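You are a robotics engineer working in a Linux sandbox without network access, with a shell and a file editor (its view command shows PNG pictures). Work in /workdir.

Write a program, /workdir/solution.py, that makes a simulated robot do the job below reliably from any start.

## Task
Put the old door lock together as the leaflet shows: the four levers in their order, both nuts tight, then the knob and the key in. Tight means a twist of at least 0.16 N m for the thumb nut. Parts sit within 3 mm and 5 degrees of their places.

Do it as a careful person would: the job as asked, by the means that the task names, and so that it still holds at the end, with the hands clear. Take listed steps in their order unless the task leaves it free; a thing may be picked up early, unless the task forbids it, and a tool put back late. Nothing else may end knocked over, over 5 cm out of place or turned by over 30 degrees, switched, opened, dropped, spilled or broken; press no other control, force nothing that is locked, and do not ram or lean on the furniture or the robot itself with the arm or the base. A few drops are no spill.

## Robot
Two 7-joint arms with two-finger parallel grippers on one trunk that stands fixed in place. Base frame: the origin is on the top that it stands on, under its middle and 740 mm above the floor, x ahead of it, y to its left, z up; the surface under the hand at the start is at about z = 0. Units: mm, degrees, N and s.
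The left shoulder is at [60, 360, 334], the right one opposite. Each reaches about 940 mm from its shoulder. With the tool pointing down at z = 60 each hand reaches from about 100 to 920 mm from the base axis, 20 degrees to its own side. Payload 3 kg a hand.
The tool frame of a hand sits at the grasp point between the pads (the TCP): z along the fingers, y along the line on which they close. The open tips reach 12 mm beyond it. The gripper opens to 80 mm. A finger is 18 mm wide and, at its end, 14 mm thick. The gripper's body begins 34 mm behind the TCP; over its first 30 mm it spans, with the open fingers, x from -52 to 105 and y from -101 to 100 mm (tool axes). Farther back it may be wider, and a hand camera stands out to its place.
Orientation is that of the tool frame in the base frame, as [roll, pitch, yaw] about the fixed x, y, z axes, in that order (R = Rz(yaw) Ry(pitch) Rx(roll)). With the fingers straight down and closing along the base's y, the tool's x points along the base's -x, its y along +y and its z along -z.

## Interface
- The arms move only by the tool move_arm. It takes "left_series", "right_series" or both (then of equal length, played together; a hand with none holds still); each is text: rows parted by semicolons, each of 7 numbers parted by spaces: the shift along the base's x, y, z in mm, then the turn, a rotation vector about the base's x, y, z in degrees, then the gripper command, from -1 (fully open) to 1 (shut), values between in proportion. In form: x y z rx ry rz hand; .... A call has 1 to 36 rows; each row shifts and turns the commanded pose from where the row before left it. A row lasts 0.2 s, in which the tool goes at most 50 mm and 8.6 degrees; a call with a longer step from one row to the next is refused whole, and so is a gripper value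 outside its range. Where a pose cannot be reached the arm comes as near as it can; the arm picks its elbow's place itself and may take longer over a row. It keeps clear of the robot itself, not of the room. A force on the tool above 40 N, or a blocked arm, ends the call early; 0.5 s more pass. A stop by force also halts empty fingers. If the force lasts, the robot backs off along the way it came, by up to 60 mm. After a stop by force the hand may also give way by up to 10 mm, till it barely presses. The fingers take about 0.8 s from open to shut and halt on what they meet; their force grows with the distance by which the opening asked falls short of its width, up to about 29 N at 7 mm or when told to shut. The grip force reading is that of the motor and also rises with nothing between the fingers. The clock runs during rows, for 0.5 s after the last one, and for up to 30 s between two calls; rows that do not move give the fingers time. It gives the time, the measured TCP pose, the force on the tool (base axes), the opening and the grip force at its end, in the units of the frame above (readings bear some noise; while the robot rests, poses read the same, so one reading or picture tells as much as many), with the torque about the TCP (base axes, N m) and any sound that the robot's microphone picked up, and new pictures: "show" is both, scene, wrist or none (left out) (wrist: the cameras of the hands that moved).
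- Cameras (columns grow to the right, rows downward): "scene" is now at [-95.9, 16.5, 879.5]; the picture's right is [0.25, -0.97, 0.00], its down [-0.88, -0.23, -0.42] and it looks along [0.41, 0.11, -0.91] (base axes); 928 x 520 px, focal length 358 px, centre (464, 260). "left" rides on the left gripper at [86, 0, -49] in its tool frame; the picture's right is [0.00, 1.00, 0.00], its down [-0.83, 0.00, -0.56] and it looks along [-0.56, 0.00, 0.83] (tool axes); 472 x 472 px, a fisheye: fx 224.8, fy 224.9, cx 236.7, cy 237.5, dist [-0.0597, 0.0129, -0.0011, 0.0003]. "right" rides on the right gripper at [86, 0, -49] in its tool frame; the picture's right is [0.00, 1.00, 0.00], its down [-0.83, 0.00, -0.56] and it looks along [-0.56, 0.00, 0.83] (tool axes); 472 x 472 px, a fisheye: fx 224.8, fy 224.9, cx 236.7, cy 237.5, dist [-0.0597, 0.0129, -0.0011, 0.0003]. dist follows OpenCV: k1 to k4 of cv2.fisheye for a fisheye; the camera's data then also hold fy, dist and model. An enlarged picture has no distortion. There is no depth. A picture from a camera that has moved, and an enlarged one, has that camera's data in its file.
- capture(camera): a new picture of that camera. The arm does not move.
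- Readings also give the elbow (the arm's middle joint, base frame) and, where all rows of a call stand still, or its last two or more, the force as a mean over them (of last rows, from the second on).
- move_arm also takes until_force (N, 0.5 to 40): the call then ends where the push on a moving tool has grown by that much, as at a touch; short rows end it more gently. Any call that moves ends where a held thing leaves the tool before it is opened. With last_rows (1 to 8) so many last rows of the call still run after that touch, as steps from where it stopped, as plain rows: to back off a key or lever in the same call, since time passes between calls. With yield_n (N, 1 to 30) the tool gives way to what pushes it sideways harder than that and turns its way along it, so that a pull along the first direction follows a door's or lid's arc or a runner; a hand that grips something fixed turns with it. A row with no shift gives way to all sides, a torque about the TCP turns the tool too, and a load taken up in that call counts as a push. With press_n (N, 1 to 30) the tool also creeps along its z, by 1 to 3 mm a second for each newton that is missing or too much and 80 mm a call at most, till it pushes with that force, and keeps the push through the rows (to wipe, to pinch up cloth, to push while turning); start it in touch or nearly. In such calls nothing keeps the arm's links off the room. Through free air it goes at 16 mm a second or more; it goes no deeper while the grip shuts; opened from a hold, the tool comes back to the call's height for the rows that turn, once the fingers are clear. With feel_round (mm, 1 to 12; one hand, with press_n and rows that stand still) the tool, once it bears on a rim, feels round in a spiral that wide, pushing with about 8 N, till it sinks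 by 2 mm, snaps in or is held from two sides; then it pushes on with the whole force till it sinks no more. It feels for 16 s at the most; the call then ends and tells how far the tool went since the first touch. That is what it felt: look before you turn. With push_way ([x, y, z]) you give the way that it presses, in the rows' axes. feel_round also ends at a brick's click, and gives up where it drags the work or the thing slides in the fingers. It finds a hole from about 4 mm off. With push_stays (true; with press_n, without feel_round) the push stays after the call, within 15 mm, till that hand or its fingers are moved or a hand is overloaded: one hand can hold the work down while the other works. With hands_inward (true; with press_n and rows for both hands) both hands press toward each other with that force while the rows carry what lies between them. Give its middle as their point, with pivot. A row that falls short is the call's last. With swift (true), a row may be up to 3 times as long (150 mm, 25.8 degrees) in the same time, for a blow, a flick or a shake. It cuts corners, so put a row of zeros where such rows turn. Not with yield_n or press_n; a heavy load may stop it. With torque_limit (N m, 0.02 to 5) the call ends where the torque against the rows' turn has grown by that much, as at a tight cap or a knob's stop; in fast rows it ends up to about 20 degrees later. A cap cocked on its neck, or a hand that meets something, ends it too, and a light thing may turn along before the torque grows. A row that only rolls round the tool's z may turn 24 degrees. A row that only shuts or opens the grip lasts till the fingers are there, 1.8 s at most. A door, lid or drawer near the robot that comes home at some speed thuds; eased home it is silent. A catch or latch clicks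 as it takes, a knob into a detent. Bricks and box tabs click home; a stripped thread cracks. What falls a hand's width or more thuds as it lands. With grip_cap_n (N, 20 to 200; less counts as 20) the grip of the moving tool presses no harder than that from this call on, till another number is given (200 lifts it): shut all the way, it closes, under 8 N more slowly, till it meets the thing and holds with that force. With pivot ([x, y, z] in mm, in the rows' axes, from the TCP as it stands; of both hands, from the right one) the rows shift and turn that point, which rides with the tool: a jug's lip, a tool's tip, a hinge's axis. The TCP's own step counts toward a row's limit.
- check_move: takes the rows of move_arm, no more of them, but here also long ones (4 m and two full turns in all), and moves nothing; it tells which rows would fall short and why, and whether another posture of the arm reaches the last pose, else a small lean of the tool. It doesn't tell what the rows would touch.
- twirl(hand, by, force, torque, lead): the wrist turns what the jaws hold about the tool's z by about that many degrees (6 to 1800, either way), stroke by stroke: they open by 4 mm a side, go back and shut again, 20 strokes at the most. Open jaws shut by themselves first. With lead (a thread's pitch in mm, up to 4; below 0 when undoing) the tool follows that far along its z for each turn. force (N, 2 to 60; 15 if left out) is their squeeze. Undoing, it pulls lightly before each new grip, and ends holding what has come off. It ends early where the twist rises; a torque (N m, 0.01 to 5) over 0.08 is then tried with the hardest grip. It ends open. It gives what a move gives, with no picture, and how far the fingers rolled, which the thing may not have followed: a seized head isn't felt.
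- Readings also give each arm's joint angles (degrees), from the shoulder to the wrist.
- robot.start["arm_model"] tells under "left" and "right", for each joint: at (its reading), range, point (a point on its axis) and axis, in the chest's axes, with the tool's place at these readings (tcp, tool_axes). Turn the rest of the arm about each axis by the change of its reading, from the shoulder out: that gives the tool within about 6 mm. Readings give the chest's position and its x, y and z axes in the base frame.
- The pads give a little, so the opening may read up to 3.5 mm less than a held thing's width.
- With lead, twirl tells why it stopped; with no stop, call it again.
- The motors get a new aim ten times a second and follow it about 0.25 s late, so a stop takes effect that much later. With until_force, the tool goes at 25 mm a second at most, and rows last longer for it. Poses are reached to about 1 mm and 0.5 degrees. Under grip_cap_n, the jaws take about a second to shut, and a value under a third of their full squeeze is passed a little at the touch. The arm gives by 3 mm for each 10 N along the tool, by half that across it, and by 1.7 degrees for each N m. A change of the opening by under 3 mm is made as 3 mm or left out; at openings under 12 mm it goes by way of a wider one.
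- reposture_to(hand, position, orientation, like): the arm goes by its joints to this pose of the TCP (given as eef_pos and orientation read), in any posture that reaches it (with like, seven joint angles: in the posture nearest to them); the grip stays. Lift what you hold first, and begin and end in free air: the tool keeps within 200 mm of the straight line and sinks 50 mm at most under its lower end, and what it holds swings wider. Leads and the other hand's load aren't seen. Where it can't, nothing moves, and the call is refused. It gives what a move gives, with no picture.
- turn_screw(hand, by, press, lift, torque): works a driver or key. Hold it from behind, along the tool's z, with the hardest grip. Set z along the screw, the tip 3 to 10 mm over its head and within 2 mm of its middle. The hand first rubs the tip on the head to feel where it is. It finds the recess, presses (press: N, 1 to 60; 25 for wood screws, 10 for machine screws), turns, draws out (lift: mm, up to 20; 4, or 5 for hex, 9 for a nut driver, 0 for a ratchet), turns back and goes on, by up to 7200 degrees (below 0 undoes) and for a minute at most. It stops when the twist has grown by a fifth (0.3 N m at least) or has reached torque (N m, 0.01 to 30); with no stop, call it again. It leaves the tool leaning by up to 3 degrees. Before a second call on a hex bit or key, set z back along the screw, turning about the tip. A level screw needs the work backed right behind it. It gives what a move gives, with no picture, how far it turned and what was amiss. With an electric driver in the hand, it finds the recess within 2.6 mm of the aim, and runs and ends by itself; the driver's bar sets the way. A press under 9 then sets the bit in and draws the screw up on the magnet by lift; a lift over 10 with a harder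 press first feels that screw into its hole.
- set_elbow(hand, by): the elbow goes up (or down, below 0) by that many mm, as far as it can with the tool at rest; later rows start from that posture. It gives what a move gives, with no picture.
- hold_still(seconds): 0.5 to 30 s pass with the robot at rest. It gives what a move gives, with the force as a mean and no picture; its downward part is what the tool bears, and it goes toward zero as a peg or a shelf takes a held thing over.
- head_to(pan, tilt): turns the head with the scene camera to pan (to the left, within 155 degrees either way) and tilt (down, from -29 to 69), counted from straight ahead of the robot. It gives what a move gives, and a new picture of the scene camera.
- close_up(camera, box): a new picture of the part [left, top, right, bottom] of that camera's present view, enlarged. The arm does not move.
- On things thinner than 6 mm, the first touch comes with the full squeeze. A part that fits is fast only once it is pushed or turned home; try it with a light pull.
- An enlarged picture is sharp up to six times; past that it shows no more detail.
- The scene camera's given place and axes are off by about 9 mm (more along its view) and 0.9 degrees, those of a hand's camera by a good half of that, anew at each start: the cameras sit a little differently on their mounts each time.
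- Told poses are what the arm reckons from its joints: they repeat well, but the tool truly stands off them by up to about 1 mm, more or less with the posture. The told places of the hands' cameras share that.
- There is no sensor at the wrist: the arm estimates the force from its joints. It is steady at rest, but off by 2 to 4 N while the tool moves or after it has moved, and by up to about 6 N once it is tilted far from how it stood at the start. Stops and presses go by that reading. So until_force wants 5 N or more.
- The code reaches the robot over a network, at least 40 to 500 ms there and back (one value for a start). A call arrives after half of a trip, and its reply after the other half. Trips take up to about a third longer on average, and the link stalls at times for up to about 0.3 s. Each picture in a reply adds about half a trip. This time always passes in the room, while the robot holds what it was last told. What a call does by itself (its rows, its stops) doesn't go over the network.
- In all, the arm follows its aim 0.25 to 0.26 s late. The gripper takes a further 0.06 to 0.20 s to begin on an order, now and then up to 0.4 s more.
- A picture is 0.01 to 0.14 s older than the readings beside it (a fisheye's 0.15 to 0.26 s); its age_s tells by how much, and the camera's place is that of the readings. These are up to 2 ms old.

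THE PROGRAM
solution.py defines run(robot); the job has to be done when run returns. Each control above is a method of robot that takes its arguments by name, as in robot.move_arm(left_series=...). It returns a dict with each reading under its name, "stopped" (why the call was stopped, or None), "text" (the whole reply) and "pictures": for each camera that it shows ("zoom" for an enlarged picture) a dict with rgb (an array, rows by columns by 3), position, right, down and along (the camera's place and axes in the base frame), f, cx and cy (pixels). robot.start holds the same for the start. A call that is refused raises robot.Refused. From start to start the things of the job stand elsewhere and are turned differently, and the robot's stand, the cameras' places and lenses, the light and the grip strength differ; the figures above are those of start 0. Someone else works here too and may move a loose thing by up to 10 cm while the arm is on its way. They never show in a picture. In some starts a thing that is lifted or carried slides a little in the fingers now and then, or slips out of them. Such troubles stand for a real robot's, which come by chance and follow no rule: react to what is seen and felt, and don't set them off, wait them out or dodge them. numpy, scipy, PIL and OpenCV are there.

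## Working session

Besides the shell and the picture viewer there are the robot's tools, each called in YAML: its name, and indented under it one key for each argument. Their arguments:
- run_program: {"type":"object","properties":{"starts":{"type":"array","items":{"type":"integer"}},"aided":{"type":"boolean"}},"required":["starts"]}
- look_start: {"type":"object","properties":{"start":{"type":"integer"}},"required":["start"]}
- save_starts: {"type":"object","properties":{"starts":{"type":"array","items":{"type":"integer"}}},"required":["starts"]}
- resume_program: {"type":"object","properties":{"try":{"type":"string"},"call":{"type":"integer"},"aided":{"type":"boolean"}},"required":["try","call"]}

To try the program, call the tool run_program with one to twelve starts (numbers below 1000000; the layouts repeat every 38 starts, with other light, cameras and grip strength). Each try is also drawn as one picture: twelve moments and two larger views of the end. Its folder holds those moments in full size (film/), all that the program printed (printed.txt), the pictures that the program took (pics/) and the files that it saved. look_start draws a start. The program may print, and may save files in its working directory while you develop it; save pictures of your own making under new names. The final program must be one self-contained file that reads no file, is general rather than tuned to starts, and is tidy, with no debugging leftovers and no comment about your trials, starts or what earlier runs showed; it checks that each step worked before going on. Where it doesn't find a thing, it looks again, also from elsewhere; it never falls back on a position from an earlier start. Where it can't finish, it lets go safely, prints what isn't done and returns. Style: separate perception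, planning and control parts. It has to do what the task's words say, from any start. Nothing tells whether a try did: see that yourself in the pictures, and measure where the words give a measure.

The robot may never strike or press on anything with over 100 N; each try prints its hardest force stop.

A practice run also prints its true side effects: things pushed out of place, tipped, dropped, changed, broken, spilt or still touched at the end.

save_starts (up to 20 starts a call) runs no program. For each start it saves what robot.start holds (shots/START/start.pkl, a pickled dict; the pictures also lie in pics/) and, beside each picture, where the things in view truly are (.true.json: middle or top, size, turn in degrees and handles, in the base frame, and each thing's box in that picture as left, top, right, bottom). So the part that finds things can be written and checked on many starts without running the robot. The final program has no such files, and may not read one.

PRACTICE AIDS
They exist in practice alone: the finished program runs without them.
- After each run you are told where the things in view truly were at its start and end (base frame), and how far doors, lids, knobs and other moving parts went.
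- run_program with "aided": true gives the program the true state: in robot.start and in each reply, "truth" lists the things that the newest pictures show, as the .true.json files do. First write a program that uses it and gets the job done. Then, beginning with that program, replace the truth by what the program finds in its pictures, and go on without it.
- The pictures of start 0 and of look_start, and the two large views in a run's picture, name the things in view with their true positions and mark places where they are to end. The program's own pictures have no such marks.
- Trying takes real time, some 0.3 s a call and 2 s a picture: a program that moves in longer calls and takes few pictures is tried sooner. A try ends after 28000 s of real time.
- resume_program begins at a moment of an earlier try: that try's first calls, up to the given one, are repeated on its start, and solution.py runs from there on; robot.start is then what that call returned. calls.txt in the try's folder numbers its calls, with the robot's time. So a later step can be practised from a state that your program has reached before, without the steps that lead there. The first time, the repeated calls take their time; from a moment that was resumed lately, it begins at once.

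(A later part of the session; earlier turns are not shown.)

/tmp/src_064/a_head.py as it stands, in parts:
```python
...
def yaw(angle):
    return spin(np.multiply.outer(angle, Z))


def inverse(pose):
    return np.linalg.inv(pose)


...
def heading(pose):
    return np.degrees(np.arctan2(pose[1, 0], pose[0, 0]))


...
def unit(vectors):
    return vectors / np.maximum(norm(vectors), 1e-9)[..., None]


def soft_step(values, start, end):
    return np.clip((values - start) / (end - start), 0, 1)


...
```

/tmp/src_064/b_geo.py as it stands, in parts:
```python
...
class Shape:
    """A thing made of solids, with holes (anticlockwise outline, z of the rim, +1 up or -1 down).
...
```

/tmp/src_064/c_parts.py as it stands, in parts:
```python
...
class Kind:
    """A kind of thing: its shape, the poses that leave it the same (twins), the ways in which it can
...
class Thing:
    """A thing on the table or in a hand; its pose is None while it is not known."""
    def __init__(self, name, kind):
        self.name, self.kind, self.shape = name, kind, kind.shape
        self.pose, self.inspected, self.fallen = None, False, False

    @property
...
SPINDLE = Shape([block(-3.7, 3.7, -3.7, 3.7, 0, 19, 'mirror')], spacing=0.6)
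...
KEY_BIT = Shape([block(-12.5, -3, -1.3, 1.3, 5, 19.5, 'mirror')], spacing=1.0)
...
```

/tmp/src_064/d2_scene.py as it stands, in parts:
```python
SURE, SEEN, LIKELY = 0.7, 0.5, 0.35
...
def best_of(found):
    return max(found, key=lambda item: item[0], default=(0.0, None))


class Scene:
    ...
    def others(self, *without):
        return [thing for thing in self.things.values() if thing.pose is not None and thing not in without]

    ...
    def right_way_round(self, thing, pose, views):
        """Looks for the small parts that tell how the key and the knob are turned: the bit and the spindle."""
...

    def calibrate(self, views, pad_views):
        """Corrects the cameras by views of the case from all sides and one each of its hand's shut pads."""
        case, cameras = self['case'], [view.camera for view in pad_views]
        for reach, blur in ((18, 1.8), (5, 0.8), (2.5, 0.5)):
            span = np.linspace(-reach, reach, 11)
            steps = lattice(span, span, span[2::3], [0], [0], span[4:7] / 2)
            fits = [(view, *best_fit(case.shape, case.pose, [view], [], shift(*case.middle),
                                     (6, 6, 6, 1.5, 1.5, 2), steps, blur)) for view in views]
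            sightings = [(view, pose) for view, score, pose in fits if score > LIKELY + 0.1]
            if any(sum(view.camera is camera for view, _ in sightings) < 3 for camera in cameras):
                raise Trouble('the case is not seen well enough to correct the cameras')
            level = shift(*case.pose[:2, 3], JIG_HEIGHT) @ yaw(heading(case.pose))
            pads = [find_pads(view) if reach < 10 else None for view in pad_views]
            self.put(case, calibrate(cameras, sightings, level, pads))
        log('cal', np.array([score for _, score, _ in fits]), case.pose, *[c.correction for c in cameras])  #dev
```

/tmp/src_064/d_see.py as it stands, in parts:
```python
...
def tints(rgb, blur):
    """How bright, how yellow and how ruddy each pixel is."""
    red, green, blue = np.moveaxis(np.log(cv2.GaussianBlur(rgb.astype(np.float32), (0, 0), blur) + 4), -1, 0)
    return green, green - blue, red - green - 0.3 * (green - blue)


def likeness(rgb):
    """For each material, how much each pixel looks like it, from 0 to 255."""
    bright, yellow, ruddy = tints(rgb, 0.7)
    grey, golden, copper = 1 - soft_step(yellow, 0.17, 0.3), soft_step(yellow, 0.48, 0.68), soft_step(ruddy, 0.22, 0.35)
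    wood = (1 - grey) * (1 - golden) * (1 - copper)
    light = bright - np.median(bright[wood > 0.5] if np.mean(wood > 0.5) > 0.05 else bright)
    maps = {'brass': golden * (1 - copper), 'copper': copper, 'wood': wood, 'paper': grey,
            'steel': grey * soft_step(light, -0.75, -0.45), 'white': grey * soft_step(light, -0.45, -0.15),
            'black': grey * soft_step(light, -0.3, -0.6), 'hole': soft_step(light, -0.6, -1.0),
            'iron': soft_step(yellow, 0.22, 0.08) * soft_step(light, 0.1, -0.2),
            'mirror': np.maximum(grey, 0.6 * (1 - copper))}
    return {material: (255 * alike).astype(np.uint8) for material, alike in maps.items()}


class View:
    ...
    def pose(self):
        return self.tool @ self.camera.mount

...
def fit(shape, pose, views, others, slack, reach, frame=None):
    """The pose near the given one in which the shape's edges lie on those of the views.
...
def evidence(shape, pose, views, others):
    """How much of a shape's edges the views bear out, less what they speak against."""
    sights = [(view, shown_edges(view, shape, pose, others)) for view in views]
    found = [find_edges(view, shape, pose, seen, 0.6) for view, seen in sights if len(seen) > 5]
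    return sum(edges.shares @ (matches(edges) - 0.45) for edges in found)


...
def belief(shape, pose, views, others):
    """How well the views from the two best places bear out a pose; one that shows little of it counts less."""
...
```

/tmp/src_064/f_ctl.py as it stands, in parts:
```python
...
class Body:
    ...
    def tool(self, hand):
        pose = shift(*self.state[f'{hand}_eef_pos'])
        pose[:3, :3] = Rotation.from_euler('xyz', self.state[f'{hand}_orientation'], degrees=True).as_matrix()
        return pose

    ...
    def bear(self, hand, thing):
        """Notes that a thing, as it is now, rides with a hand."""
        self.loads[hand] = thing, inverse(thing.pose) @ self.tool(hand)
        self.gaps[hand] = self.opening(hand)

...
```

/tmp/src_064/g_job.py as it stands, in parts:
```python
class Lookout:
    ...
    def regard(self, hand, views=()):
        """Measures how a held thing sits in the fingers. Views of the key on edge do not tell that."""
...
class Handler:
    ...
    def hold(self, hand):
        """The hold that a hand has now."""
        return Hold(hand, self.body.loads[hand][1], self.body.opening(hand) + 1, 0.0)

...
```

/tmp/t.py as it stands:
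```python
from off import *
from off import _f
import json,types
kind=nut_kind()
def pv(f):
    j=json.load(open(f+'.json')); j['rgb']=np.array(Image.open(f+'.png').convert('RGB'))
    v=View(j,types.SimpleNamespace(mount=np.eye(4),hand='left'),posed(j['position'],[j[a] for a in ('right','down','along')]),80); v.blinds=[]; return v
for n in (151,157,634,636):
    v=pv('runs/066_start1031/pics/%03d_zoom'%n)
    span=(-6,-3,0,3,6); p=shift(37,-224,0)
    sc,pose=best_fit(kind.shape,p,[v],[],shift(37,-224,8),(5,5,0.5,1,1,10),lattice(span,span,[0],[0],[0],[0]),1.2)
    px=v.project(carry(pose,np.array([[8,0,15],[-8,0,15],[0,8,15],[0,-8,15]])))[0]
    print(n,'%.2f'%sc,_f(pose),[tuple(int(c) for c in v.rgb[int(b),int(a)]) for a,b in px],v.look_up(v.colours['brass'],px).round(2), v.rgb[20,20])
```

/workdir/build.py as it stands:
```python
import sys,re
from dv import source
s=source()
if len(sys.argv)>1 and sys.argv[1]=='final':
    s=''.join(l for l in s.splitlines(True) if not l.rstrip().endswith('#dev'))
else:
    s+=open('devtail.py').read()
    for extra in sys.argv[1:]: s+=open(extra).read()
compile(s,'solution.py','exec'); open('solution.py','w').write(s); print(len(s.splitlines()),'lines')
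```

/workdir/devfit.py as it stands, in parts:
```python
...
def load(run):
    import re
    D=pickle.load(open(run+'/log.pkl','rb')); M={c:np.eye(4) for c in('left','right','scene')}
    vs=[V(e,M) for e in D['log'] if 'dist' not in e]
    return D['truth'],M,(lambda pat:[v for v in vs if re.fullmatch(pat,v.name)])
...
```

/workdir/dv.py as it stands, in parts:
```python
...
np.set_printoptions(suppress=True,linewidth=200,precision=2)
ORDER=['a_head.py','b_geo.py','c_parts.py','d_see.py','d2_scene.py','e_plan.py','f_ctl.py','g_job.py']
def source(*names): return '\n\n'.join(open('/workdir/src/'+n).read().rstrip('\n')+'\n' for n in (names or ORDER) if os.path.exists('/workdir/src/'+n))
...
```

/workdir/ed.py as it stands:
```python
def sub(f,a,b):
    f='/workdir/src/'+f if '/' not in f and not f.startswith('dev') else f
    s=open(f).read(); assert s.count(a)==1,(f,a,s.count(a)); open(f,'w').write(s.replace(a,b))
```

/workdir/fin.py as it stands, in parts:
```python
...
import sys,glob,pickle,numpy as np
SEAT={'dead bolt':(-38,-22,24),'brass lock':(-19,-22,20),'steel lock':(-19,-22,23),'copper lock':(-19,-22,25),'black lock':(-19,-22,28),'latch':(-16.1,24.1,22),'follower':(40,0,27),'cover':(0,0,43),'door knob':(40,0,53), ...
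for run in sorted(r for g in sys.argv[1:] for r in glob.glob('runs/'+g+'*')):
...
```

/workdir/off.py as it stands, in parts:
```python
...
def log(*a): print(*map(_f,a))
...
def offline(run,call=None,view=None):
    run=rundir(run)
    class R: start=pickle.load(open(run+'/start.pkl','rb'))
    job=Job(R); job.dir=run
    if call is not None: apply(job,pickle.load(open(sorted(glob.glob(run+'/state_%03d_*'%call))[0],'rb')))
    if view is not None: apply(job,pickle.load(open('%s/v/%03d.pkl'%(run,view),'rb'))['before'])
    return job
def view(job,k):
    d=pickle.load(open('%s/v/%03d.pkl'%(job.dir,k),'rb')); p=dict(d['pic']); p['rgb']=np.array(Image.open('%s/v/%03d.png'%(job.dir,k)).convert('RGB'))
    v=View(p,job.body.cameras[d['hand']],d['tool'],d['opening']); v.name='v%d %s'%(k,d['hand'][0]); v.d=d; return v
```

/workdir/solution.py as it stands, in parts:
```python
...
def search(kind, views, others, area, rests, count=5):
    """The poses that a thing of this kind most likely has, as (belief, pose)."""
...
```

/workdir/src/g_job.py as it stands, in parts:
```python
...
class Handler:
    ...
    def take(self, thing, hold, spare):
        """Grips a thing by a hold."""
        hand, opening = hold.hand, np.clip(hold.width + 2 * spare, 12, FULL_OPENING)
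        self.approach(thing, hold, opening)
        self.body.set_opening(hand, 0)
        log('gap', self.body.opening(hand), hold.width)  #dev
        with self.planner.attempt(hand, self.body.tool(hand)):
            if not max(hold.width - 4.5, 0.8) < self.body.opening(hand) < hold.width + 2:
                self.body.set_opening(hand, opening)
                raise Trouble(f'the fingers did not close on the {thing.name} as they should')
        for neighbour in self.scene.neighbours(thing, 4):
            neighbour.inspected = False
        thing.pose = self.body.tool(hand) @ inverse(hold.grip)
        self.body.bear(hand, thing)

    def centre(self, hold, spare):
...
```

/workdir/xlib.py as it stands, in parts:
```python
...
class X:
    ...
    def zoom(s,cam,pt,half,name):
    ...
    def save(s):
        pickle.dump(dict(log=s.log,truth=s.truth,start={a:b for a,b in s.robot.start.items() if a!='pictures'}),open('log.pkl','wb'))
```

View /tmp/a.png

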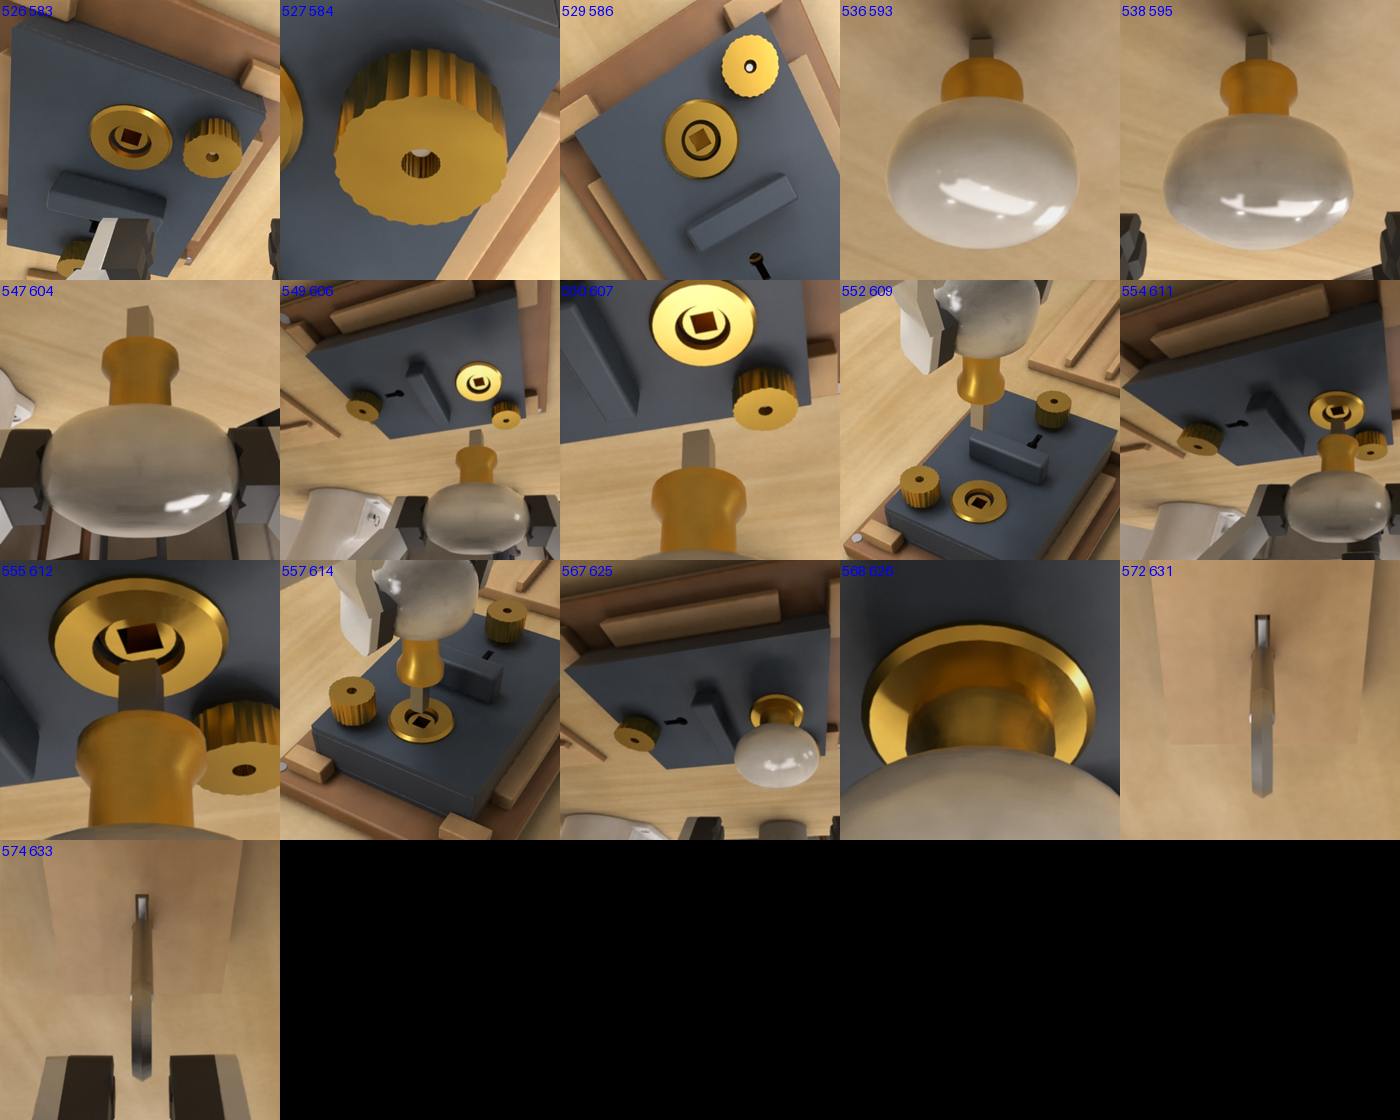

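```bash
cd /workdir; grep -n "def bear" -A6 src/f_ctl.py; cat > /tmp/k.py <<'EOF'
import sys
from off import *
from off import _f
import off,re
off.log=lambda *a:None
part=int(sys.argv[1])
def after(run,k): return pickle.load(open('%s/v/%03d.after'%(run,k),'rb'))
for run in sorted(glob.glob('runs/06[0-4]_start*'))[part::2]:
    out=[]
    for f in sorted(glob.glob(run+'/v/*.pkl')):
        d=pickle.load(open(f,'rb')); k=int(f[-7:-4])
        ld=[h for h,(n,g) in d['before']['loads'].items() if n=='knob']
        if not ld: continue
        job=offline(run,view=k); v=view(job,k); th=job.scene['knob']; pose=th.pose
        if pose[2,2]<0.95: continue
        t=[t for t in d['truth'] or [] if 'knob' in t['name'] and 'door' in t['name']]
        if not t: continue
        head=Thing('head',Kind(Shape(th.shape.solids[1:]))); head.pose=pose
        fits=[fit(SPINDLE,pose@yaw(a),[v],[head],(2.5,2.5,2.5,1,1,20),1.0,pose) for a in range(-40,50,10)]
        sc,fp=best_of([(belief(SPINDLE,p,[v],[head]),p) for p in fits])
        w=lambda a:(a+45)%90-45
        out.append('%d%s z%d f%d %.2f e%.1f b%.1f'%(k,'h' if d['hand']==ld[0] else 'S',pose[2,3],v.focal/100,sc,w(heading(fp)-t[0]['yaw']),w(heading(pose)-t[0]['yaw'])))
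    print(run[5:],' | '.join(out),flush=True)
EOF
for k in 0 1; do OPENBLAS_NUM_THREADS=1 timeout 560 python3 -c "import sys; sys.argv=['x','$k']; exec(open('/tmp/k.py').read())" > /tmp/k_$k.txt 2>&1 & done; wait; cat /tmp/k_0.txt /tmp/k_1.txt | sed -E 's/ [0-9]+([hS]) / \1 /g' | cut -c1-330
```

```text
48:    def bear(self, hand, thing):
49-        """Notes that a thing, as it is now, rides with a hand."""
50-        self.loads[hand] = thing, inverse(thing.pose) @ self.tool(hand)
51-        self.gaps[hand] = self.opening(hand)
52-
53-    def rows(self, hand, steps, **options):
54-        """Plays rows of shift and turn; tells why they were stopped, if they were."""
060_start44 
060_start50 h z64 f6 0.26 e1.6 b26.1 | h z86 f3 0.46 e-0.8 b28.4 | h z86 f9 0.57 e0.4 b28.4 | S z86 f6 0.38 e-32.1 b28.5 | h z86 f3 0.44 e1.5 b0.1 | h z86 f8 0.45 e0.3 b0.1 | S z86 f6 0.68 e0.1 b-0.5 | h z45 f3 0.34 e-0.5 b0.2 | h z45 f11 0.42 e0.4 b0.2 | S z45 f8 0.66 e2.2 b0.2
060_start56 h z64 f6 0.54 e0.2 b0.9 | h z87 f2 0.46 e21.0 b0.4 | h z87 f7 0.47 e-0.3 b0.4 | S z87 f6 0.62 e10.8 b0.4 | h z46 f2 0.47 e-21.8 b-0.2 | h z46 f10 0.51 e-0.5 b-0.2 | S z45 f6 0.44 e30.0 b-0.2
061_start44 h z65 f6 0.24 e-37.0 b-0.1 | h z86 f2 0.54 e1.4 b-0.0 | h z86 f9 0.56 e0.4 b-0.0 | S z86 f6 0.49 e29.2 b0.1 | h z46 f2 0.43 e-0.4 b0.6 | h z46 f11 0.46 e0.4 b0.6 | S z45 f6 0.37 e-41.3 b0.5
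061_start62 h z65 f6 0.40 e-0.7 b1.5 | h z86 f3 0.63 e0.2 b0.1 | h z86 f7 0.64 e0.2 b0.1 | S z86 f6 0.45 e27.5 b-0.0 | h z44 f3 0.63 e0.5 b0.5 | h z44 f11 0.70 e0.4 b0.5 | S z44 f6 0.33 e-22.5 b0.4
061_start68 h z64 f6 0.58 e0.6 b17.7 | h z87 f3 0.61 e0.3 b0.4 | h z87 f7 0.61 e0.4 b0.4 | S z87 f6 0.45 e27.8 b0.4 | h z45 f3 0.68 e0.7 b-0.1 | h z45 f11 0.70 e-0.2 b-0.1 | S z45 f6 0.79 e1.4 b-0.2
062_start77 
062_start83 h z64 f6 0.00 e0.5 b34.1 | h z86 f4 0.00 e-0.2 b33.6 | h z86 f10 0.00 e0.9 b33.6 | S z87 f6 0.70 e1.7 b33.5 | h z87 f4 0.00 e-44.2 b0.8 | h z87 f10 0.00 e-39.6 b0.8 | S z87 f6 0.83 e-0.2 b0.8 | h z45 f3 0.00 e-27.9 b0.4 | h z45 f12 0.00 e-36.8 b0.4 | S z45 f6 0.80 e-0.1 b0.4
062_start89 h z65 f6 0.57 e-0.8 b0.2 | h z87 f2 0.46 e1.6 b-0.1 | h z87 f7 0.42 e0.6 b-0.1 | S z86 f6 0.82 e1.0 b0.0 | h z46 f2 0.47 e-0.3 b0.5 | h z46 f10 0.54 e-0.1 b0.5 | S z46 f8 0.59 e10.9 b0.6
063_start77 h z66 f7 0.44 e0.8 b17.1 | h z87 f2 0.57 e0.8 b0.7 | h z87 f9 0.60 e0.5 b0.7 | S z87 f6 0.62 e-0.7 b0.7 | h z46 f2 0.42 e-6.2 b0.0 | h z46 f12 0.48 e-0.1 b0.0 | S z46 f7 0.42 e-2.2 b0.0
063_start96 h z65 f5 0.56 e-1.7 b-0.8 | h z87 f3 0.63 e-0.4 b-0.3 | h z87 f7 0.63 e-0.4 b-0.3 | S z86 f6 0.68 e-0.4 b-0.3 | h z45 f3 0.60 e-0.4 b-0.3 | h z45 f10 0.65 e-0.2 b-0.3 | S z45 f8 0.65 e1.1 b-0.3
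063_start98 h z66 f6 0.37 e-11.0 b-8.8 | h z86 f2 0.59 e-10.2 b-0.5 | h z86 f9 0.62 e0.9 b-0.5 | S z87 f6 0.44 e-5.8 b-0.6 | h z45 f2 0.31 e-0.0 b-5.2 | h z45 f12 0.25 e-25.8 b-5.2 | S z45 f7 0.35 e18.5 b-5.2
064_start100 h z65 f7 0.00 e11.1 b-26.4 | h z69 f9 0.00 e13.3 b-27.1 | h z69 f6 0.00 e19.5 b-27.1 | h z64 f6 0.39 e-0.5 b25.3 | h z88 f4 0.48 e-0.0 b-0.2 | h z88 f9 0.50 e-0.3 b-0.2 | S z88 f6 0.77 e0.2 b-0.2 | h z46 f3 0.42 e0.4 b0.1 | h z46 f12 0.44 e0.2 b0.1 | S z46 f6 0.46 e25.2 b0.1
064_start102 h z65 f6 0.43 e-0.1 b0.2 | h z87 f2 0.54 e1.3 b-0.5 | h z87 f9 0.57 e-0.0 b-0.5 | S z86 f6 0.75 e0.8 b-0.5 | h z46 f2 0.41 e0.7 b1.1 | h z46 f12 0.46 e0.6 b1.1 | S z45 f6 0.72 e2.2 b1.1
064_start77 h z64 f7 0.49 e0.6 b23.8 | h z86 f4 0.57 e0.4 b-0.2 | h z86 f9 0.58 e-0.1 b-0.2 | S z87 f6 0.64 e-0.6 b-0.3 | h z43 f4 0.39 e-0.3 b-0.0 | h z43 f13 0.34 e-0.4 b-0.0 | S z43 f6 0.50 e0.3 b-0.0
060_start47 h z65 f6 0.42 e0.2 b42.9 | h z88 f3 0.56 e1.0 b0.6 | h z88 f7 0.57 e0.1 b0.6 | S z87 f6 0.40 e29.4 b0.6 | h z46 f2 0.54 e-0.4 b0.7 | h z46 f10 0.59 e-0.2 b0.7 | S z46 f6 0.73 e0.8 b0.7
060_start53 h z64 f6 0.41 e0.1 b13.2 | h z87 f2 0.57 e1.6 b-0.3 | h z87 f9 0.61 e0.5 b-0.3 | S z87 f6 0.77 e-0.1 b-0.3 | h z45 f2 0.37 e42.0 b0.3 | h z45 f12 0.46 e-0.2 b0.3 | S z45 f6 0.53 e5.1 b0.3
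060_start59 
061_start59 h z63 f6 0.51 e0.1 b13.7 | h z87 f3 0.49 e-0.1 b-0.7 | h z87 f9 0.49 e-0.4 b-0.7 | S z87 f6 0.73 e0.1 b-0.7 | h z45 f3 0.40 e1.3 b0.0 | h z45 f11 0.47 e0.1 b0.0 | S z45 f7 0.49 e1.2 b0.0
061_start65 h z65 f7 0.00 e22.6 b-27.4 | h z70 f8 0.00 e22.9 b-27.1 | h z70 f6 0.00 e22.9 b-27.1 | h z64 f7 0.40 e-0.1 b-6.5 | h z86 f4 0.42 e1.6 b0.2 | h z86 f10 0.43 e-0.1 b0.2 | S z86 f6 0.66 e-0.6 b0.3 | h z46 f5 0.42 e7.5 b5.4 | h z46 f12 0.43 e7.8 b5.4 | S z46 f7 0.43 e0.8 b5.4
061_start71 h z64 f6 0.58 e3.0 b-1.2 | h z86 f3 0.77 e3.4 b2.5 | h z86 f7 0.78 e2.6 b2.5 | S z86 f6 0.83 e5.7 b2.5 | h z45 f3 0.54 e2.8 b0.9 | h z45 f11 0.64 e1.0 b0.9 | S z45 f8 0.82 e1.1 b0.9
062_start80 h z64 f5 0.53 e1.0 b0.8 | h z88 f3 0.57 e2.0 b0.1 | h z88 f7 0.54 e0.3 b0.1 | S z87 f6 0.73 e0.4 b0.1 | h z46 f2 0.51 e5.6 b-0.4 | h z46 f9 0.58 e2.0 b-0.4 | S z46 f6 0.75 e-0.5 b-0.4
062_start86 h z64 f6 0.43 e-0.0 b3.1 | h z87 f3 0.61 e-0.7 b-0.4 | h z87 f9 0.62 e-0.3 b-0.4 | S z86 f7 0.58 e-0.4 b-0.4 | h z46 f3 0.44 e-0.6 b-0.4 | h z46 f11 0.46 e-0.2 b-0.4 | S z46 f6 0.47 e-1.7 b-0.4
062_start92 h z64 f6 0.46 e-0.8 b0.1 | h z87 f4 0.53 e-1.2 b-0.6 | h z87 f8 0.49 e-0.5 b-0.6 | S z87 f6 0.71 e0.3 b-0.7 | h z46 f4 0.45 e-1.0 b-0.9 | h z46 f11 0.46 e-0.3 b-0.9 | S z46 f6 0.55 e-1.5 b-0.9
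063_start95 h z65 f5 0.42 e-0.1 b-25.4 | h z86 f3 0.44 e-1.5 b-0.9 | h z86 f8 0.47 e-0.6 b-0.9 | S z87 f6 0.50 e-5.2 b-0.1 | h z45 f3 0.43 e0.5 b0.4 | h z45 f11 0.48 e0.6 b0.4 | S z45 f6 0.63 e-0.2 b0.4
063_start97 
063_start99 h z65 f6 0.41 e0.5 b2.2 | h z86 f3 0.43 e1.5 b-0.0 | h z86 f8 0.44 e0.0 b-0.0 | S z87 f6 0.44 e7.4 b-0.0 | h z46 f4 0.42 e-0.1 b0.2 | h z46 f11 0.42 e-0.1 b0.2 | S z46 f6 0.50 e13.5 b0.2
064_start101 h z64 f6 0.42 e-0.2 b7.2 | h z87 f3 0.55 e-0.9 b-0.5 | h z87 f9 0.55 e-0.5 b-0.5 | S z87 f6 0.59 e-5.1 b-0.4 | h z45 f4 0.45 e0.5 b-0.4 | h z45 f12 0.47 e0.2 b-0.4 | S z45 f6 0.40 e0.7 b-0.4
064_start103 h z65 f7 0.00 e2.5 b42.5 | h z70 f8 0.00 e3.0 b43.0 | h z70 f7 0.00 e3.0 b43.0 | h z65 f7 0.40 e-0.2 b-4.0 | h z87 f4 0.45 e-1.9 b-0.5 | h z87 f9 0.44 e-3.1 b-0.5 | S z87 f6 0.71 e0.0 b-0.6 | h z45 f3 0.40 e-10.3 b-2.7 | h z45 f13 0.42 e-0.0 b-2.7 | S z45 f6 0.83 e1.5 b-2.7
064_start97 h z65 f6 0.40 e0.6 b1.3 | h z87 f3 0.53 e0.0 b-0.4 | h z87 f9 0.49 e-0.0 b-0.4 | S z86 f6 0.91 e0.4 b0.2 | h z44 f3 0.40 e0.1 b0.5 | h z44 f12 0.44 e-0.4 b0.5 | S z44 f7 0.34 e-10.4 b0.5
```

```bash
cd /workdir; grep -n "^def heading" -A4 src/a_head.py; grep -n "% 180 - 90\|% 360 - 180\|% 90" src/*.py; grep -n "right_way_round" src/*.py devtail.py; grep -E "\] refine [a-z ]* 0\.[34]" -A3 runs/0[56]*/log.txt | grep -E "refine" | cut -c6-130 | head -50
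```

```text
96:def heading(pose):
97-    return np.degrees(np.arctan2(pose[1, 0], pose[0, 0]))
98-
99-
100-def angles_of(pose):
src/c_parts.py:82:            aside = 6 * np.clip(((tilt + 45) % 90 - 45) / 25, -1, 1) * (inset < 3)
src/e_plan.py:75:        postures[:, 6] = (twist * np.sign(np.sum(axes[:, 6] * tools[:, :3, 2], 1)) - middle + 180) % 360 - 180 + middle
src/g_job.py:604:        angle, tool = (heading(inverse(square) @ follower.pose) + 90) % 180 - 90, self.body.tool(hand)
src/d2_scene.py:175:    def right_way_round(self, thing, pose, views):
src/g_job.py:157:        thing.pose = self.scene.right_way_round(thing, thing.pose if pose is None else pose, views)
053_start34/log.txt:[146 v60 645s] refine dead bolt 0.45 <264.5 -269.7 0.8 | -0.0 0.1 88.9> [0.45 0.44 0.41 0.34 0.33 0.31]
053_start34/log.txt-[156 v64 675s] refine dead bolt 0.71 <263.9 -269.6 -1.0 | 1.1 -0.5 89.8> [0.71 0.7  0.7  0.7  0.69 0.58]
053_start43/log.txt:[109 v50 446s] refine black lever 0.34 <323.6 -12.8 30.1 | 24.4 0.2 -179.9> [0.34 0.3  0.3  0.29 0.28 0.2
053_start43/log.txt-[113 v52 468s] refine black lever 0.20 <281.6 115.0 14.2 | -6.4 0.9 0.5> [0.2  0.2  0.16 0.16 0.14 0.12]
057_start43/log.txt:[571 v42 426s] refine black lever 0.33 <278.9 -16.0 32.6 | 27.8 1.9 179.1> [0.33 0.31 0.31 0.3  0.29 0.23
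057_start43/log.txt:[603 v64 516s] refine black lever 0.48 <532.6 428.6 9.5 | -57.8 -0.1 29.8> [0.48 0.47 0.46 0.43 0.38 0.36
057_start43/log.txt:[607 v66 564s] refine black lever 0.48 <578.7 400.3 10.9 | -56.4 -0.1 -60.3> [0.48 0.48 0.47 0.47 0.47 0.
057_start43/log.txt:[611 v68 620s] refine black lever 0.40 <548.4 367.8 11.9 | 81.4 -3.8 30.4> [0.4  0.4  0.37 0.3  0.29 0.29
057_start43/log.txt:[616 v70 689s] refine black lever 0.48 <319.6 -19.3 30.8 | -81.1 -0.8 179.4> [0.48 0.48 0.48 0.47 0.43 0.
057_start43/log.txt-[620 v72 1205s] refine black lever 0.54 <276.4 -18.2 46.2 | 75.6 0.1 -0.1> [0.54 0.54 0.54 0.53 0.53 0.53
057_start43/log.txt:[675 v86 1515s] refine black lever 0.45 <247.7 49.2 42.9 | 51.5 -60.6 124.6> [0.45 0.43 0.35 0.33 0.32 0.
057_start43/log.txt:[757 v108 1959s] refine black lever 0.45 <252.1 81.1 23.5 | 78.0 0.3 90.0> [0.45 0.38 0.35 0.29 0.28 0.27
057_start43/log.txt:[793 v132 2118s] refine black lever 0.45 <495.5 405.5 9.2 | -52.8 0.1 29.8> [0.45 0.37 0.37 0.37 0.35 0.3
057_start43/log.txt:[926 v164 2786s] refine black lever 0.49 <315.2 -22.2 36.9 | 70.5 -12.1 -175.8> [0.49 0.49 0.48 0.48 0.48
057_start43/log.txt:[934 v168 2845s] refine black lever 0.48 <305.7 -19.9 30.7 | 62.4 -1.8 -179.0> [0.48 0.47 0.41 0.41 0.41 
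058_start43/log.txt:[535 v14 241s] refine black lever 0.39 <251.7 78.0 25.2 | -83.7 0.1 -90.1> [0.39 0.35 0.31 0.29 0.22 0.21
058_start43/log.txt:[543 v18 303s] refine black lever 0.33 <262.3 27.7 37.0 | -10.0 2.6 -91.8> [0.33 0.27 0.27 0.23 0.23 0.22
058_start43/log.txt:[711 v63 1201s] refine black lever 0.40 <355.4 23.9 31.7 | 77.4 -0.1 -90.0> [0.4  0.39 0.35 0.24 0.18 0.1
058_start43/log.txt-[720 v67 1255s] refine black lever 0.51 <250.5 55.8 32.7 | -72.3 0.1 90.0> [0.51 0.51 0.51 0.51 0.5  0.5 
060_start56/log.txt:[86 v42 308s] refine brass lever 0.36 <310.0 284.6 19.1 | 1.9 -15.0 2.9> [0.36 0.31 0.26 0.24 0.24 0.15]
060_start56/log.txt-[90 v44 320s] refine brass lever 0.24 <300.4 284.3 20.0 | -10.9 11.6 -9.1> [0.24 0.17 0.17 0.13 0.13 0.12
060_start56/log.txt:[126 v58 530s] refine key 0.31 <280.1 -202.7 -6.8 | 1.4 -4.1 172.2> [0.31 0.28 0.25 0.25 0.24 0.23]
060_start56/log.txt-[130 v60 544s] refine key 0.57 <304.2 -289.9 -6.2 | -1.9 -1.3 -7.9> [0.57 0.36 0.28 0.27 0.27 0.27]
060_start59/log.txt:[94 v42 299s] refine brass lever 0.38 <202.2 -17.2 4.3 | 7.6 -4.7 -77.6> [0.38 0.35 0.35 0.33 0.32 0.32]
061_start59/log.txt:[94 v42 305s] refine brass lever 0.35 <202.6 -18.8 4.2 | 0.4 5.7 102.5> [0.35 0.33 0.32 0.3  0.29 0.29]
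061_start59/log.txt:[194 v87 631s] refine brass lever 0.31 <324.6 -75.9 22.0 | 11.7 15.2 -86.4> [0.31 0.31 0.23]
061_start59/log.txt:[198 v89 644s] refine brass lever 0.42 <331.9 -83.0 17.8 | -2.7 0.2 -89.7> [0.42 0.37 0.3  0.3  0.3  0.29
061_start62/log.txt:[174 v73 589s] refine dead bolt 0.40 <326.9 55.0 22.4 | -0.3 -12.7 -89.6> [0.4  0.35 0.33 0.32 0.31 0.13]
061_start62/log.txt-[182 v77 651s] refine dead bolt 0.73 <327.1 47.6 23.7 | -0.1 -12.9 -89.6> [0.73 0.4  0.31]
063_start96/log.txt:[88 v40 284s] refine latch 0.49 <285.7 405.6 5.2 | 1.1 -1.7 50.8> [0.49 0.45 0.44 0.4  0.39 0.38]
063_start96/log.txt-[93 v42 301s] refine latch 0.65 <287.3 402.8 9.5 | -5.1 -7.8 49.4> [0.65 0.65 0.56 0.45 0.44 0.43]
063_start97/log.txt:[90 v42 299s] refine brass lever 0.39 <201.6 -12.5 3.5 | -2.3 3.2 -78.6> [0.39 0.36 0.33 0.31 0.31 0.3 ]
064_start97/log.txt:[90 v42 273s] refine brass lever 0.44 <203.4 -20.4 3.4 | 7.7 -2.4 101.7> [0.44 0.36 0.3  0.28 0.28 0.26]
064_start97/log.txt:[185 v87 532s] refine brass lever 0.42 <324.2 -76.7 17.6 | -1.5 -0.2 90.2> [0.42 0.42 0.39 0.34 0.3  0.28
```

```bash
cd /workdir; cat > /tmp/g.py <<'EOF'
from off import *
import random
random.seed(1)
fs=[f for f in glob.glob('runs/06[0-6]_start*/pics/*zoom.png')]
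random.shuffle(fs); res=[]
for f in fs[:2500]:
    rgb=np.array(Image.open(f).convert('RGB'))[::2,::2]
    bright,yellow,ruddy=tints(rgb,0.7)
    glare=soft_step(bright,np.log(225),np.log(250))
    old=soft_step(yellow,0.48,0.68); new=soft_step(yellow+0.3*glare*soft_step(yellow,0.17,0.3),0.48,0.68)
    ch=(new-old)>0.3
    res.append((ch.mean(),f,ch))
res.sort(key=lambda r:-r[0])
print([round(r[0],3) for r in res[:30]], sum(r[0]>0.002 for r in res))
W=236; im=Image.new('RGB',(W*6,W*4))
for k,(m,f,ch) in enumerate(res[:36:3]):
    a=np.array(Image.open(f).convert('RGB'))[::2,::2]; b=a.copy(); b[ch]=(255,0,255)
    im.paste(Image.fromarray(a),(k%3*2*W,k//3*W)); im.paste(Image.fromarray(b),(k%3*2*W+W,k//3*W))
im.save('/tmp/a.png')
EOF
OPENBLAS_NUM_THREADS=1 python3 -c "exec(open('/tmp/g.py').read())"
```

```text
[np.float64(0.377), np.float64(0.101), np.float64(0.087), np.float64(0.064), np.float64(0.054), np.float64(0.044), np.float64(0.037), np.float64(0.034), np.float64(0.032), np.float64(0.032), np.float64(0.03), np.float64(0.029), np.float64(0.028), np.float64(0.028), np.float64(0.027), np.float64(0.023), np.float64(0.022), np.float64(0.02), np.float64(0.018), np.float64(0.018), np.float64(0.017), np.float64(0.016), np.float64(0.016), np.float64(0.016), np.float64(0.014), np.float64(0.012), np.float64(0.011), np.float64(0.011), np.float64(0.01), np.float64(0.01)] 91
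```

View /tmp/a.png

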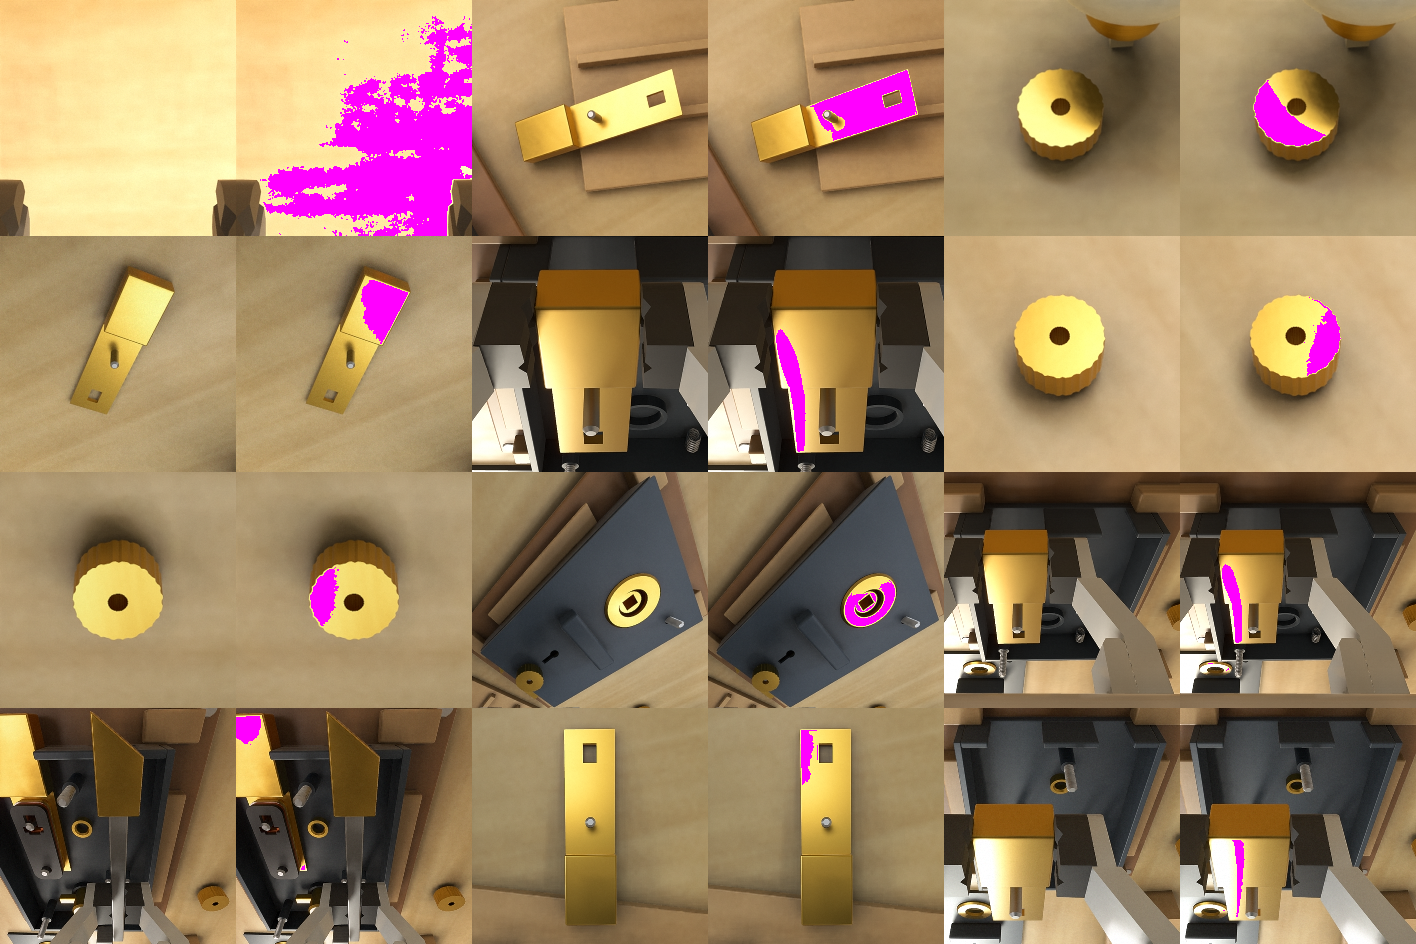

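```bash
cd /workdir; cat > /tmp/e.py <<'EOF'
from ed import sub
sub('d_see.py','''    """For each material, how much each pixel looks like it, from 0 to 255."""
    bright, yellow, ruddy = tints(rgb, 0.7)
    grey, golden, copper = 1 - soft_step(yellow, 0.17, 0.3), soft_step(yellow, 0.48, 0.68), soft_step(ruddy, 0.22, 0.35)
''','''    """For each material, how much each pixel looks like it, from 0 to 255. Brass is paler where it glares."""
    bright, yellow, ruddy = tints(rgb, 0.7)
    grey, copper = 1 - soft_step(yellow, 0.17, 0.3), soft_step(ruddy, 0.22, 0.35)
    glare = soft_step(bright, *np.log([225, 250])) * soft_step(bright - np.median(bright), 0.05, 0.2)
    golden = soft_step(yellow + 0.3 * glare * (1 - grey), 0.48, 0.68)
''')
sub('a_head.py','''def heading(pose):
''','''def wrapped(angle, period):
    """The least turn that has the same effect on a thing which repeats itself after a period."""
    return (angle + period / 2) % period - period / 2


def heading(pose):
''')
sub('c_parts.py',"((tilt + 45) % 90 - 45) / 25","wrapped(tilt, 90) / 25")
sub('e_plan.py',"(twist * np.sign(np.sum(axes[:, 6] * tools[:, :3, 2], 1)) - middle + 180) % 360 - 180 + middle","middle + wrapped(twist * np.sign(np.sum(axes[:, 6] * tools[:, :3, 2], 1)) - middle, 360)")
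sub('g_job.py',"(heading(inverse(square) @ follower.pose) + 90) % 180 - 90","wrapped(heading(inverse(square) @ follower.pose), 180)")
s=open('src/d2_scene.py').read()
a=s.index('    def right_way_round'); b=s.index('    def calibrate(')
new='''    def note_bit(self, views):
        """Notes which way round the held key is, by its bit."""
        key = self['key']
        views = [view for view in views if abs(unit(view.eye - key.middle) @ key.pose[:3, 1]) > 0.25]
        kept, turned = (evidence(KEY_BIT, key.pose @ yaw(angle), views, self.others(key)) for angle in (0, 180))
        log('bit', kept, turned)  #dev
        if turned > max(kept, 0) + 4:
            key.pose = key.pose @ yaw(180)

    def note_spindle(self, views, hand, tool):
        """Notes how the held knob is turned, by the sighting of its square spindle that agrees best with all
        others since it was gripped. Those of the holding hand, which is nearer, count more."""
        def to_fingers(pose):
            return heading(inverse(pose) @ tool @ yaw(90))

        knob = self['knob']
        head = Thing('head', Kind(Shape(knob.shape.solids[1:])))
        head.pose = knob.pose
        for camera, own in itertools.groupby(views, lambda view: view.camera):
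            own = list(own)
            fits = [fit(SPINDLE, knob.pose @ yaw(angle), own, [head], (2.5, 2.5, 2.5, 1, 1, 20), 1.0, knob.pose)
                    for angle in range(-40, 50, 10)]
            score, fitted = best_of([(belief(SPINDLE, fitted, own, [head]), fitted) for fitted in fits])
            log('spindle', score, inverse(knob.pose) @ fitted)  #dev
            if score > LIKELY + 0.04:
                knob.sightings.append((to_fingers(fitted), (score - LIKELY) * (1 if camera.hand == hand else 0.3)))
        if knob.sightings:
            angles, weights = np.transpose(knob.sightings)
            agreed = angles[np.argmin(np.abs(wrapped(angles[:, None] - angles, 90)) @ weights)]
            knob.pose = knob.pose @ yaw(wrapped(to_fingers(knob.pose) - agreed, 90))

'''
open('src/d2_scene.py','w').write(s[:a]+new+s[b:])
sub('g_job.py','''        thing.pose = self.scene.right_way_round(thing, thing.pose if pose is None else pose, views)
''','''        thing.pose = thing.pose if pose is None else pose
        if thing is self.scene['key']:
            self.scene.note_bit(views)
        elif thing is self.scene['knob']:
            self.scene.note_spindle(views, hand, self.body.tool(hand))
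''')
sub('g_job.py','''        thing.pose = self.body.tool(hand) @ inverse(hold.grip)
        self.body.bear(hand, thing)
''','''        thing.pose, thing.sightings = self.body.tool(hand) @ inverse(hold.grip), []
        self.body.bear(hand, thing)
''')
sub('c_parts.py',"        self.pose, self.inspected, self.fallen = None, False, False\n","        self.pose, self.inspected, self.fallen, self.sightings = None, False, False, []\n")
EOF
python3 /tmp/e.py; OPENBLAS_NUM_THREADS=1 python3 -c "exec(open('/tmp/t.py').read())"
cat > /tmp/k.py <<'EOF'
import sys
from off import *
from off import _f
import off,re
off.log=lambda *a:None
part=int(sys.argv[1])
for run in sorted(glob.glob('runs/06[0-4]_start*'))[part::2]:
    groups=[]; prev=-9
    for f in sorted(glob.glob(run+'/v/*.pkl')):
        d=pickle.load(open(f,'rb')); k=int(f[-7:-4])
        ld=[h for h,(n,g) in d['before']['loads'].items() if n=='knob']
        if not ld: continue
        if k>prev+1: groups.append(None)
        if groups[-1] and d['hand']!=ld[0] or groups[-1] and len(groups[-1])==1 and np.allclose(d['tool'],groups[-1][0][1]['tool'],atol=.5): groups[-1].append((k,d,ld[0]))
        else: groups.append([(k,d,ld[0])])
        prev=k
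    out=[]; sightings=[]
    for g in groups:
        if g is None: sightings=[]; out.append('/'); continue
        k,d,hand=g[-1]; job=offline(run,view=k); th=job.scene['knob']; th.sightings=sightings
        vs=[view(job,x[0]) for x in g]; job.body.look=lambda *a: vs[0]
        try: job.lookout.regard(hand,vs)
        except Exception as e: out.append(repr(e)); continue
        t=[t for t in d['truth'] or [] if 'door knob' in t['name']]
        if t and th.pose[2,2]>.95: out.append('z%d:%.1f'%(th.pose[2,3],wrapped(heading(th.pose)-t[0]['yaw'],90)))
    print(run[5:],' '.join(out),flush=True)
EOF
for k in 0 1; do OPENBLAS_NUM_THREADS=1 timeout 560 python3 -c "import sys; sys.argv=['x','$k']; exec(open('/tmp/k.py').read())" > /tmp/k_$k.txt 2>&1 & done; wait; cat /tmp/k_0.txt /tmp/k_1.txt | cut -c1-150
```

```text
151 0.88 <34.6 -222.0 0.4 | 0.1 0.1 -1.9> [(251, 222, 112), (252, 242, 146), (251, 235, 133), (252, 236, 133)] [0.97 1.   1.   1.  ] [164 142 107]
157 0.87 <33.9 -222.3 0.9 | 0.2 0.2 2.1> [(255, 237, 121), (255, 255, 155), (255, 250, 141), (255, 250, 142)] [1. 1. 1. 1.] [175 152 114]
634 0.86 <41.0 -225.5 1.4 | -0.8 -0.3 -1.0> [(254, 254, 158), (253, 253, 174), (255, 255, 173), (255, 255, 175)] [1.   0.91 1.   0.97] [157 138 105]
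636 0.83 <38.1 -225.9 1.9 | -1.2 0.1 -0.5> [(254, 254, 162), (255, 250, 140), (254, 253, 153), (255, 255, 151)] [1. 1. 1. 1.] [169 149 112]
060_start44 
060_start50 / z66:27.8 z85:-0.0 z85:-0.4 z45:0.3
060_start56 / z65:0.3 z86:-0.3 z44:-0.9
061_start44 / z65:-0.4 z85:0.5 z44:0.5
061_start62 / z67:-0.5 z84:0.3 z43:0.4
061_start68 / z66:0.6 z85:0.4 z44:-0.1
062_start77 
062_start83 / z66:33.5 z86:1.8 z87:-0.3 z45:0.2
062_start89 / z66:-0.3 z86:0.0 z45:0.0
063_start77 / z66:0.8 z86:0.6 z45:0.1
063_start96 / z65:-0.3 z87:-0.3 z45:-0.4
063_start98 / z66:-1.1 z86:0.7 z45:0.3
064_start100 / z66:-27.3 z70:-27.4 / z66:-0.4 z88:-0.2 z47:0.3
064_start102 / z66:-0.4 z86:0.1 z46:0.8
064_start77 / z65:0.4 z85:-0.0 z45:-0.2
060_start47 / z65:0.5 z86:-0.1 z45:-0.2
060_start53 / z66:0.0 z87:0.3 z44:0.3
060_start59 
061_start59 / z64:0.0 z87:-0.5 z45:0.0
061_start65 / z66:-27.2 z70:-26.5 / z65:0.3 z86:0.3 z45:0.4
061_start71 / z64:2.9 z86:-1.6 z44:1.6
062_start80 / z65:0.7 z87:0.4 z44:2.2
062_start86 / z66:0.1 z86:-0.4 z45:-0.4
062_start92 / z65:-0.8 z86:-0.7 z46:-0.7
063_start95 / z66:-0.1 z86:0.2 z45:0.6
063_start97 
063_start99 / z65:-0.2 z86:-0.0 z46:-0.1
064_start101 / z65:-0.1 z88:-0.9 z45:-0.6
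064_start103 / z65:42.2 z70:42.9 / z66:-0.3 z87:-0.6 z45:-0.6
064_start97 / z66:0.4 z86:0.4 z43:-0.1
```

```bash
cd /workdir; python3 build.py final; cp solution.py /tmp/final_067.py; rm -rf /tmp/src_067; cp -r src /tmp/src_067; awk 'length>120' solution.py; python3 -c "
import ast,re
s=open('solution.py').read(); exec(compile(s,'s','exec'),{})
print([l for l in s.splitlines() if re.search(r'#dev|[^.]\blog\(|\bmark\(|truth|\bopen\(|pickle|\bwatch\(|right_way_round',l)])"
```

```text
2750 lines
[]
```

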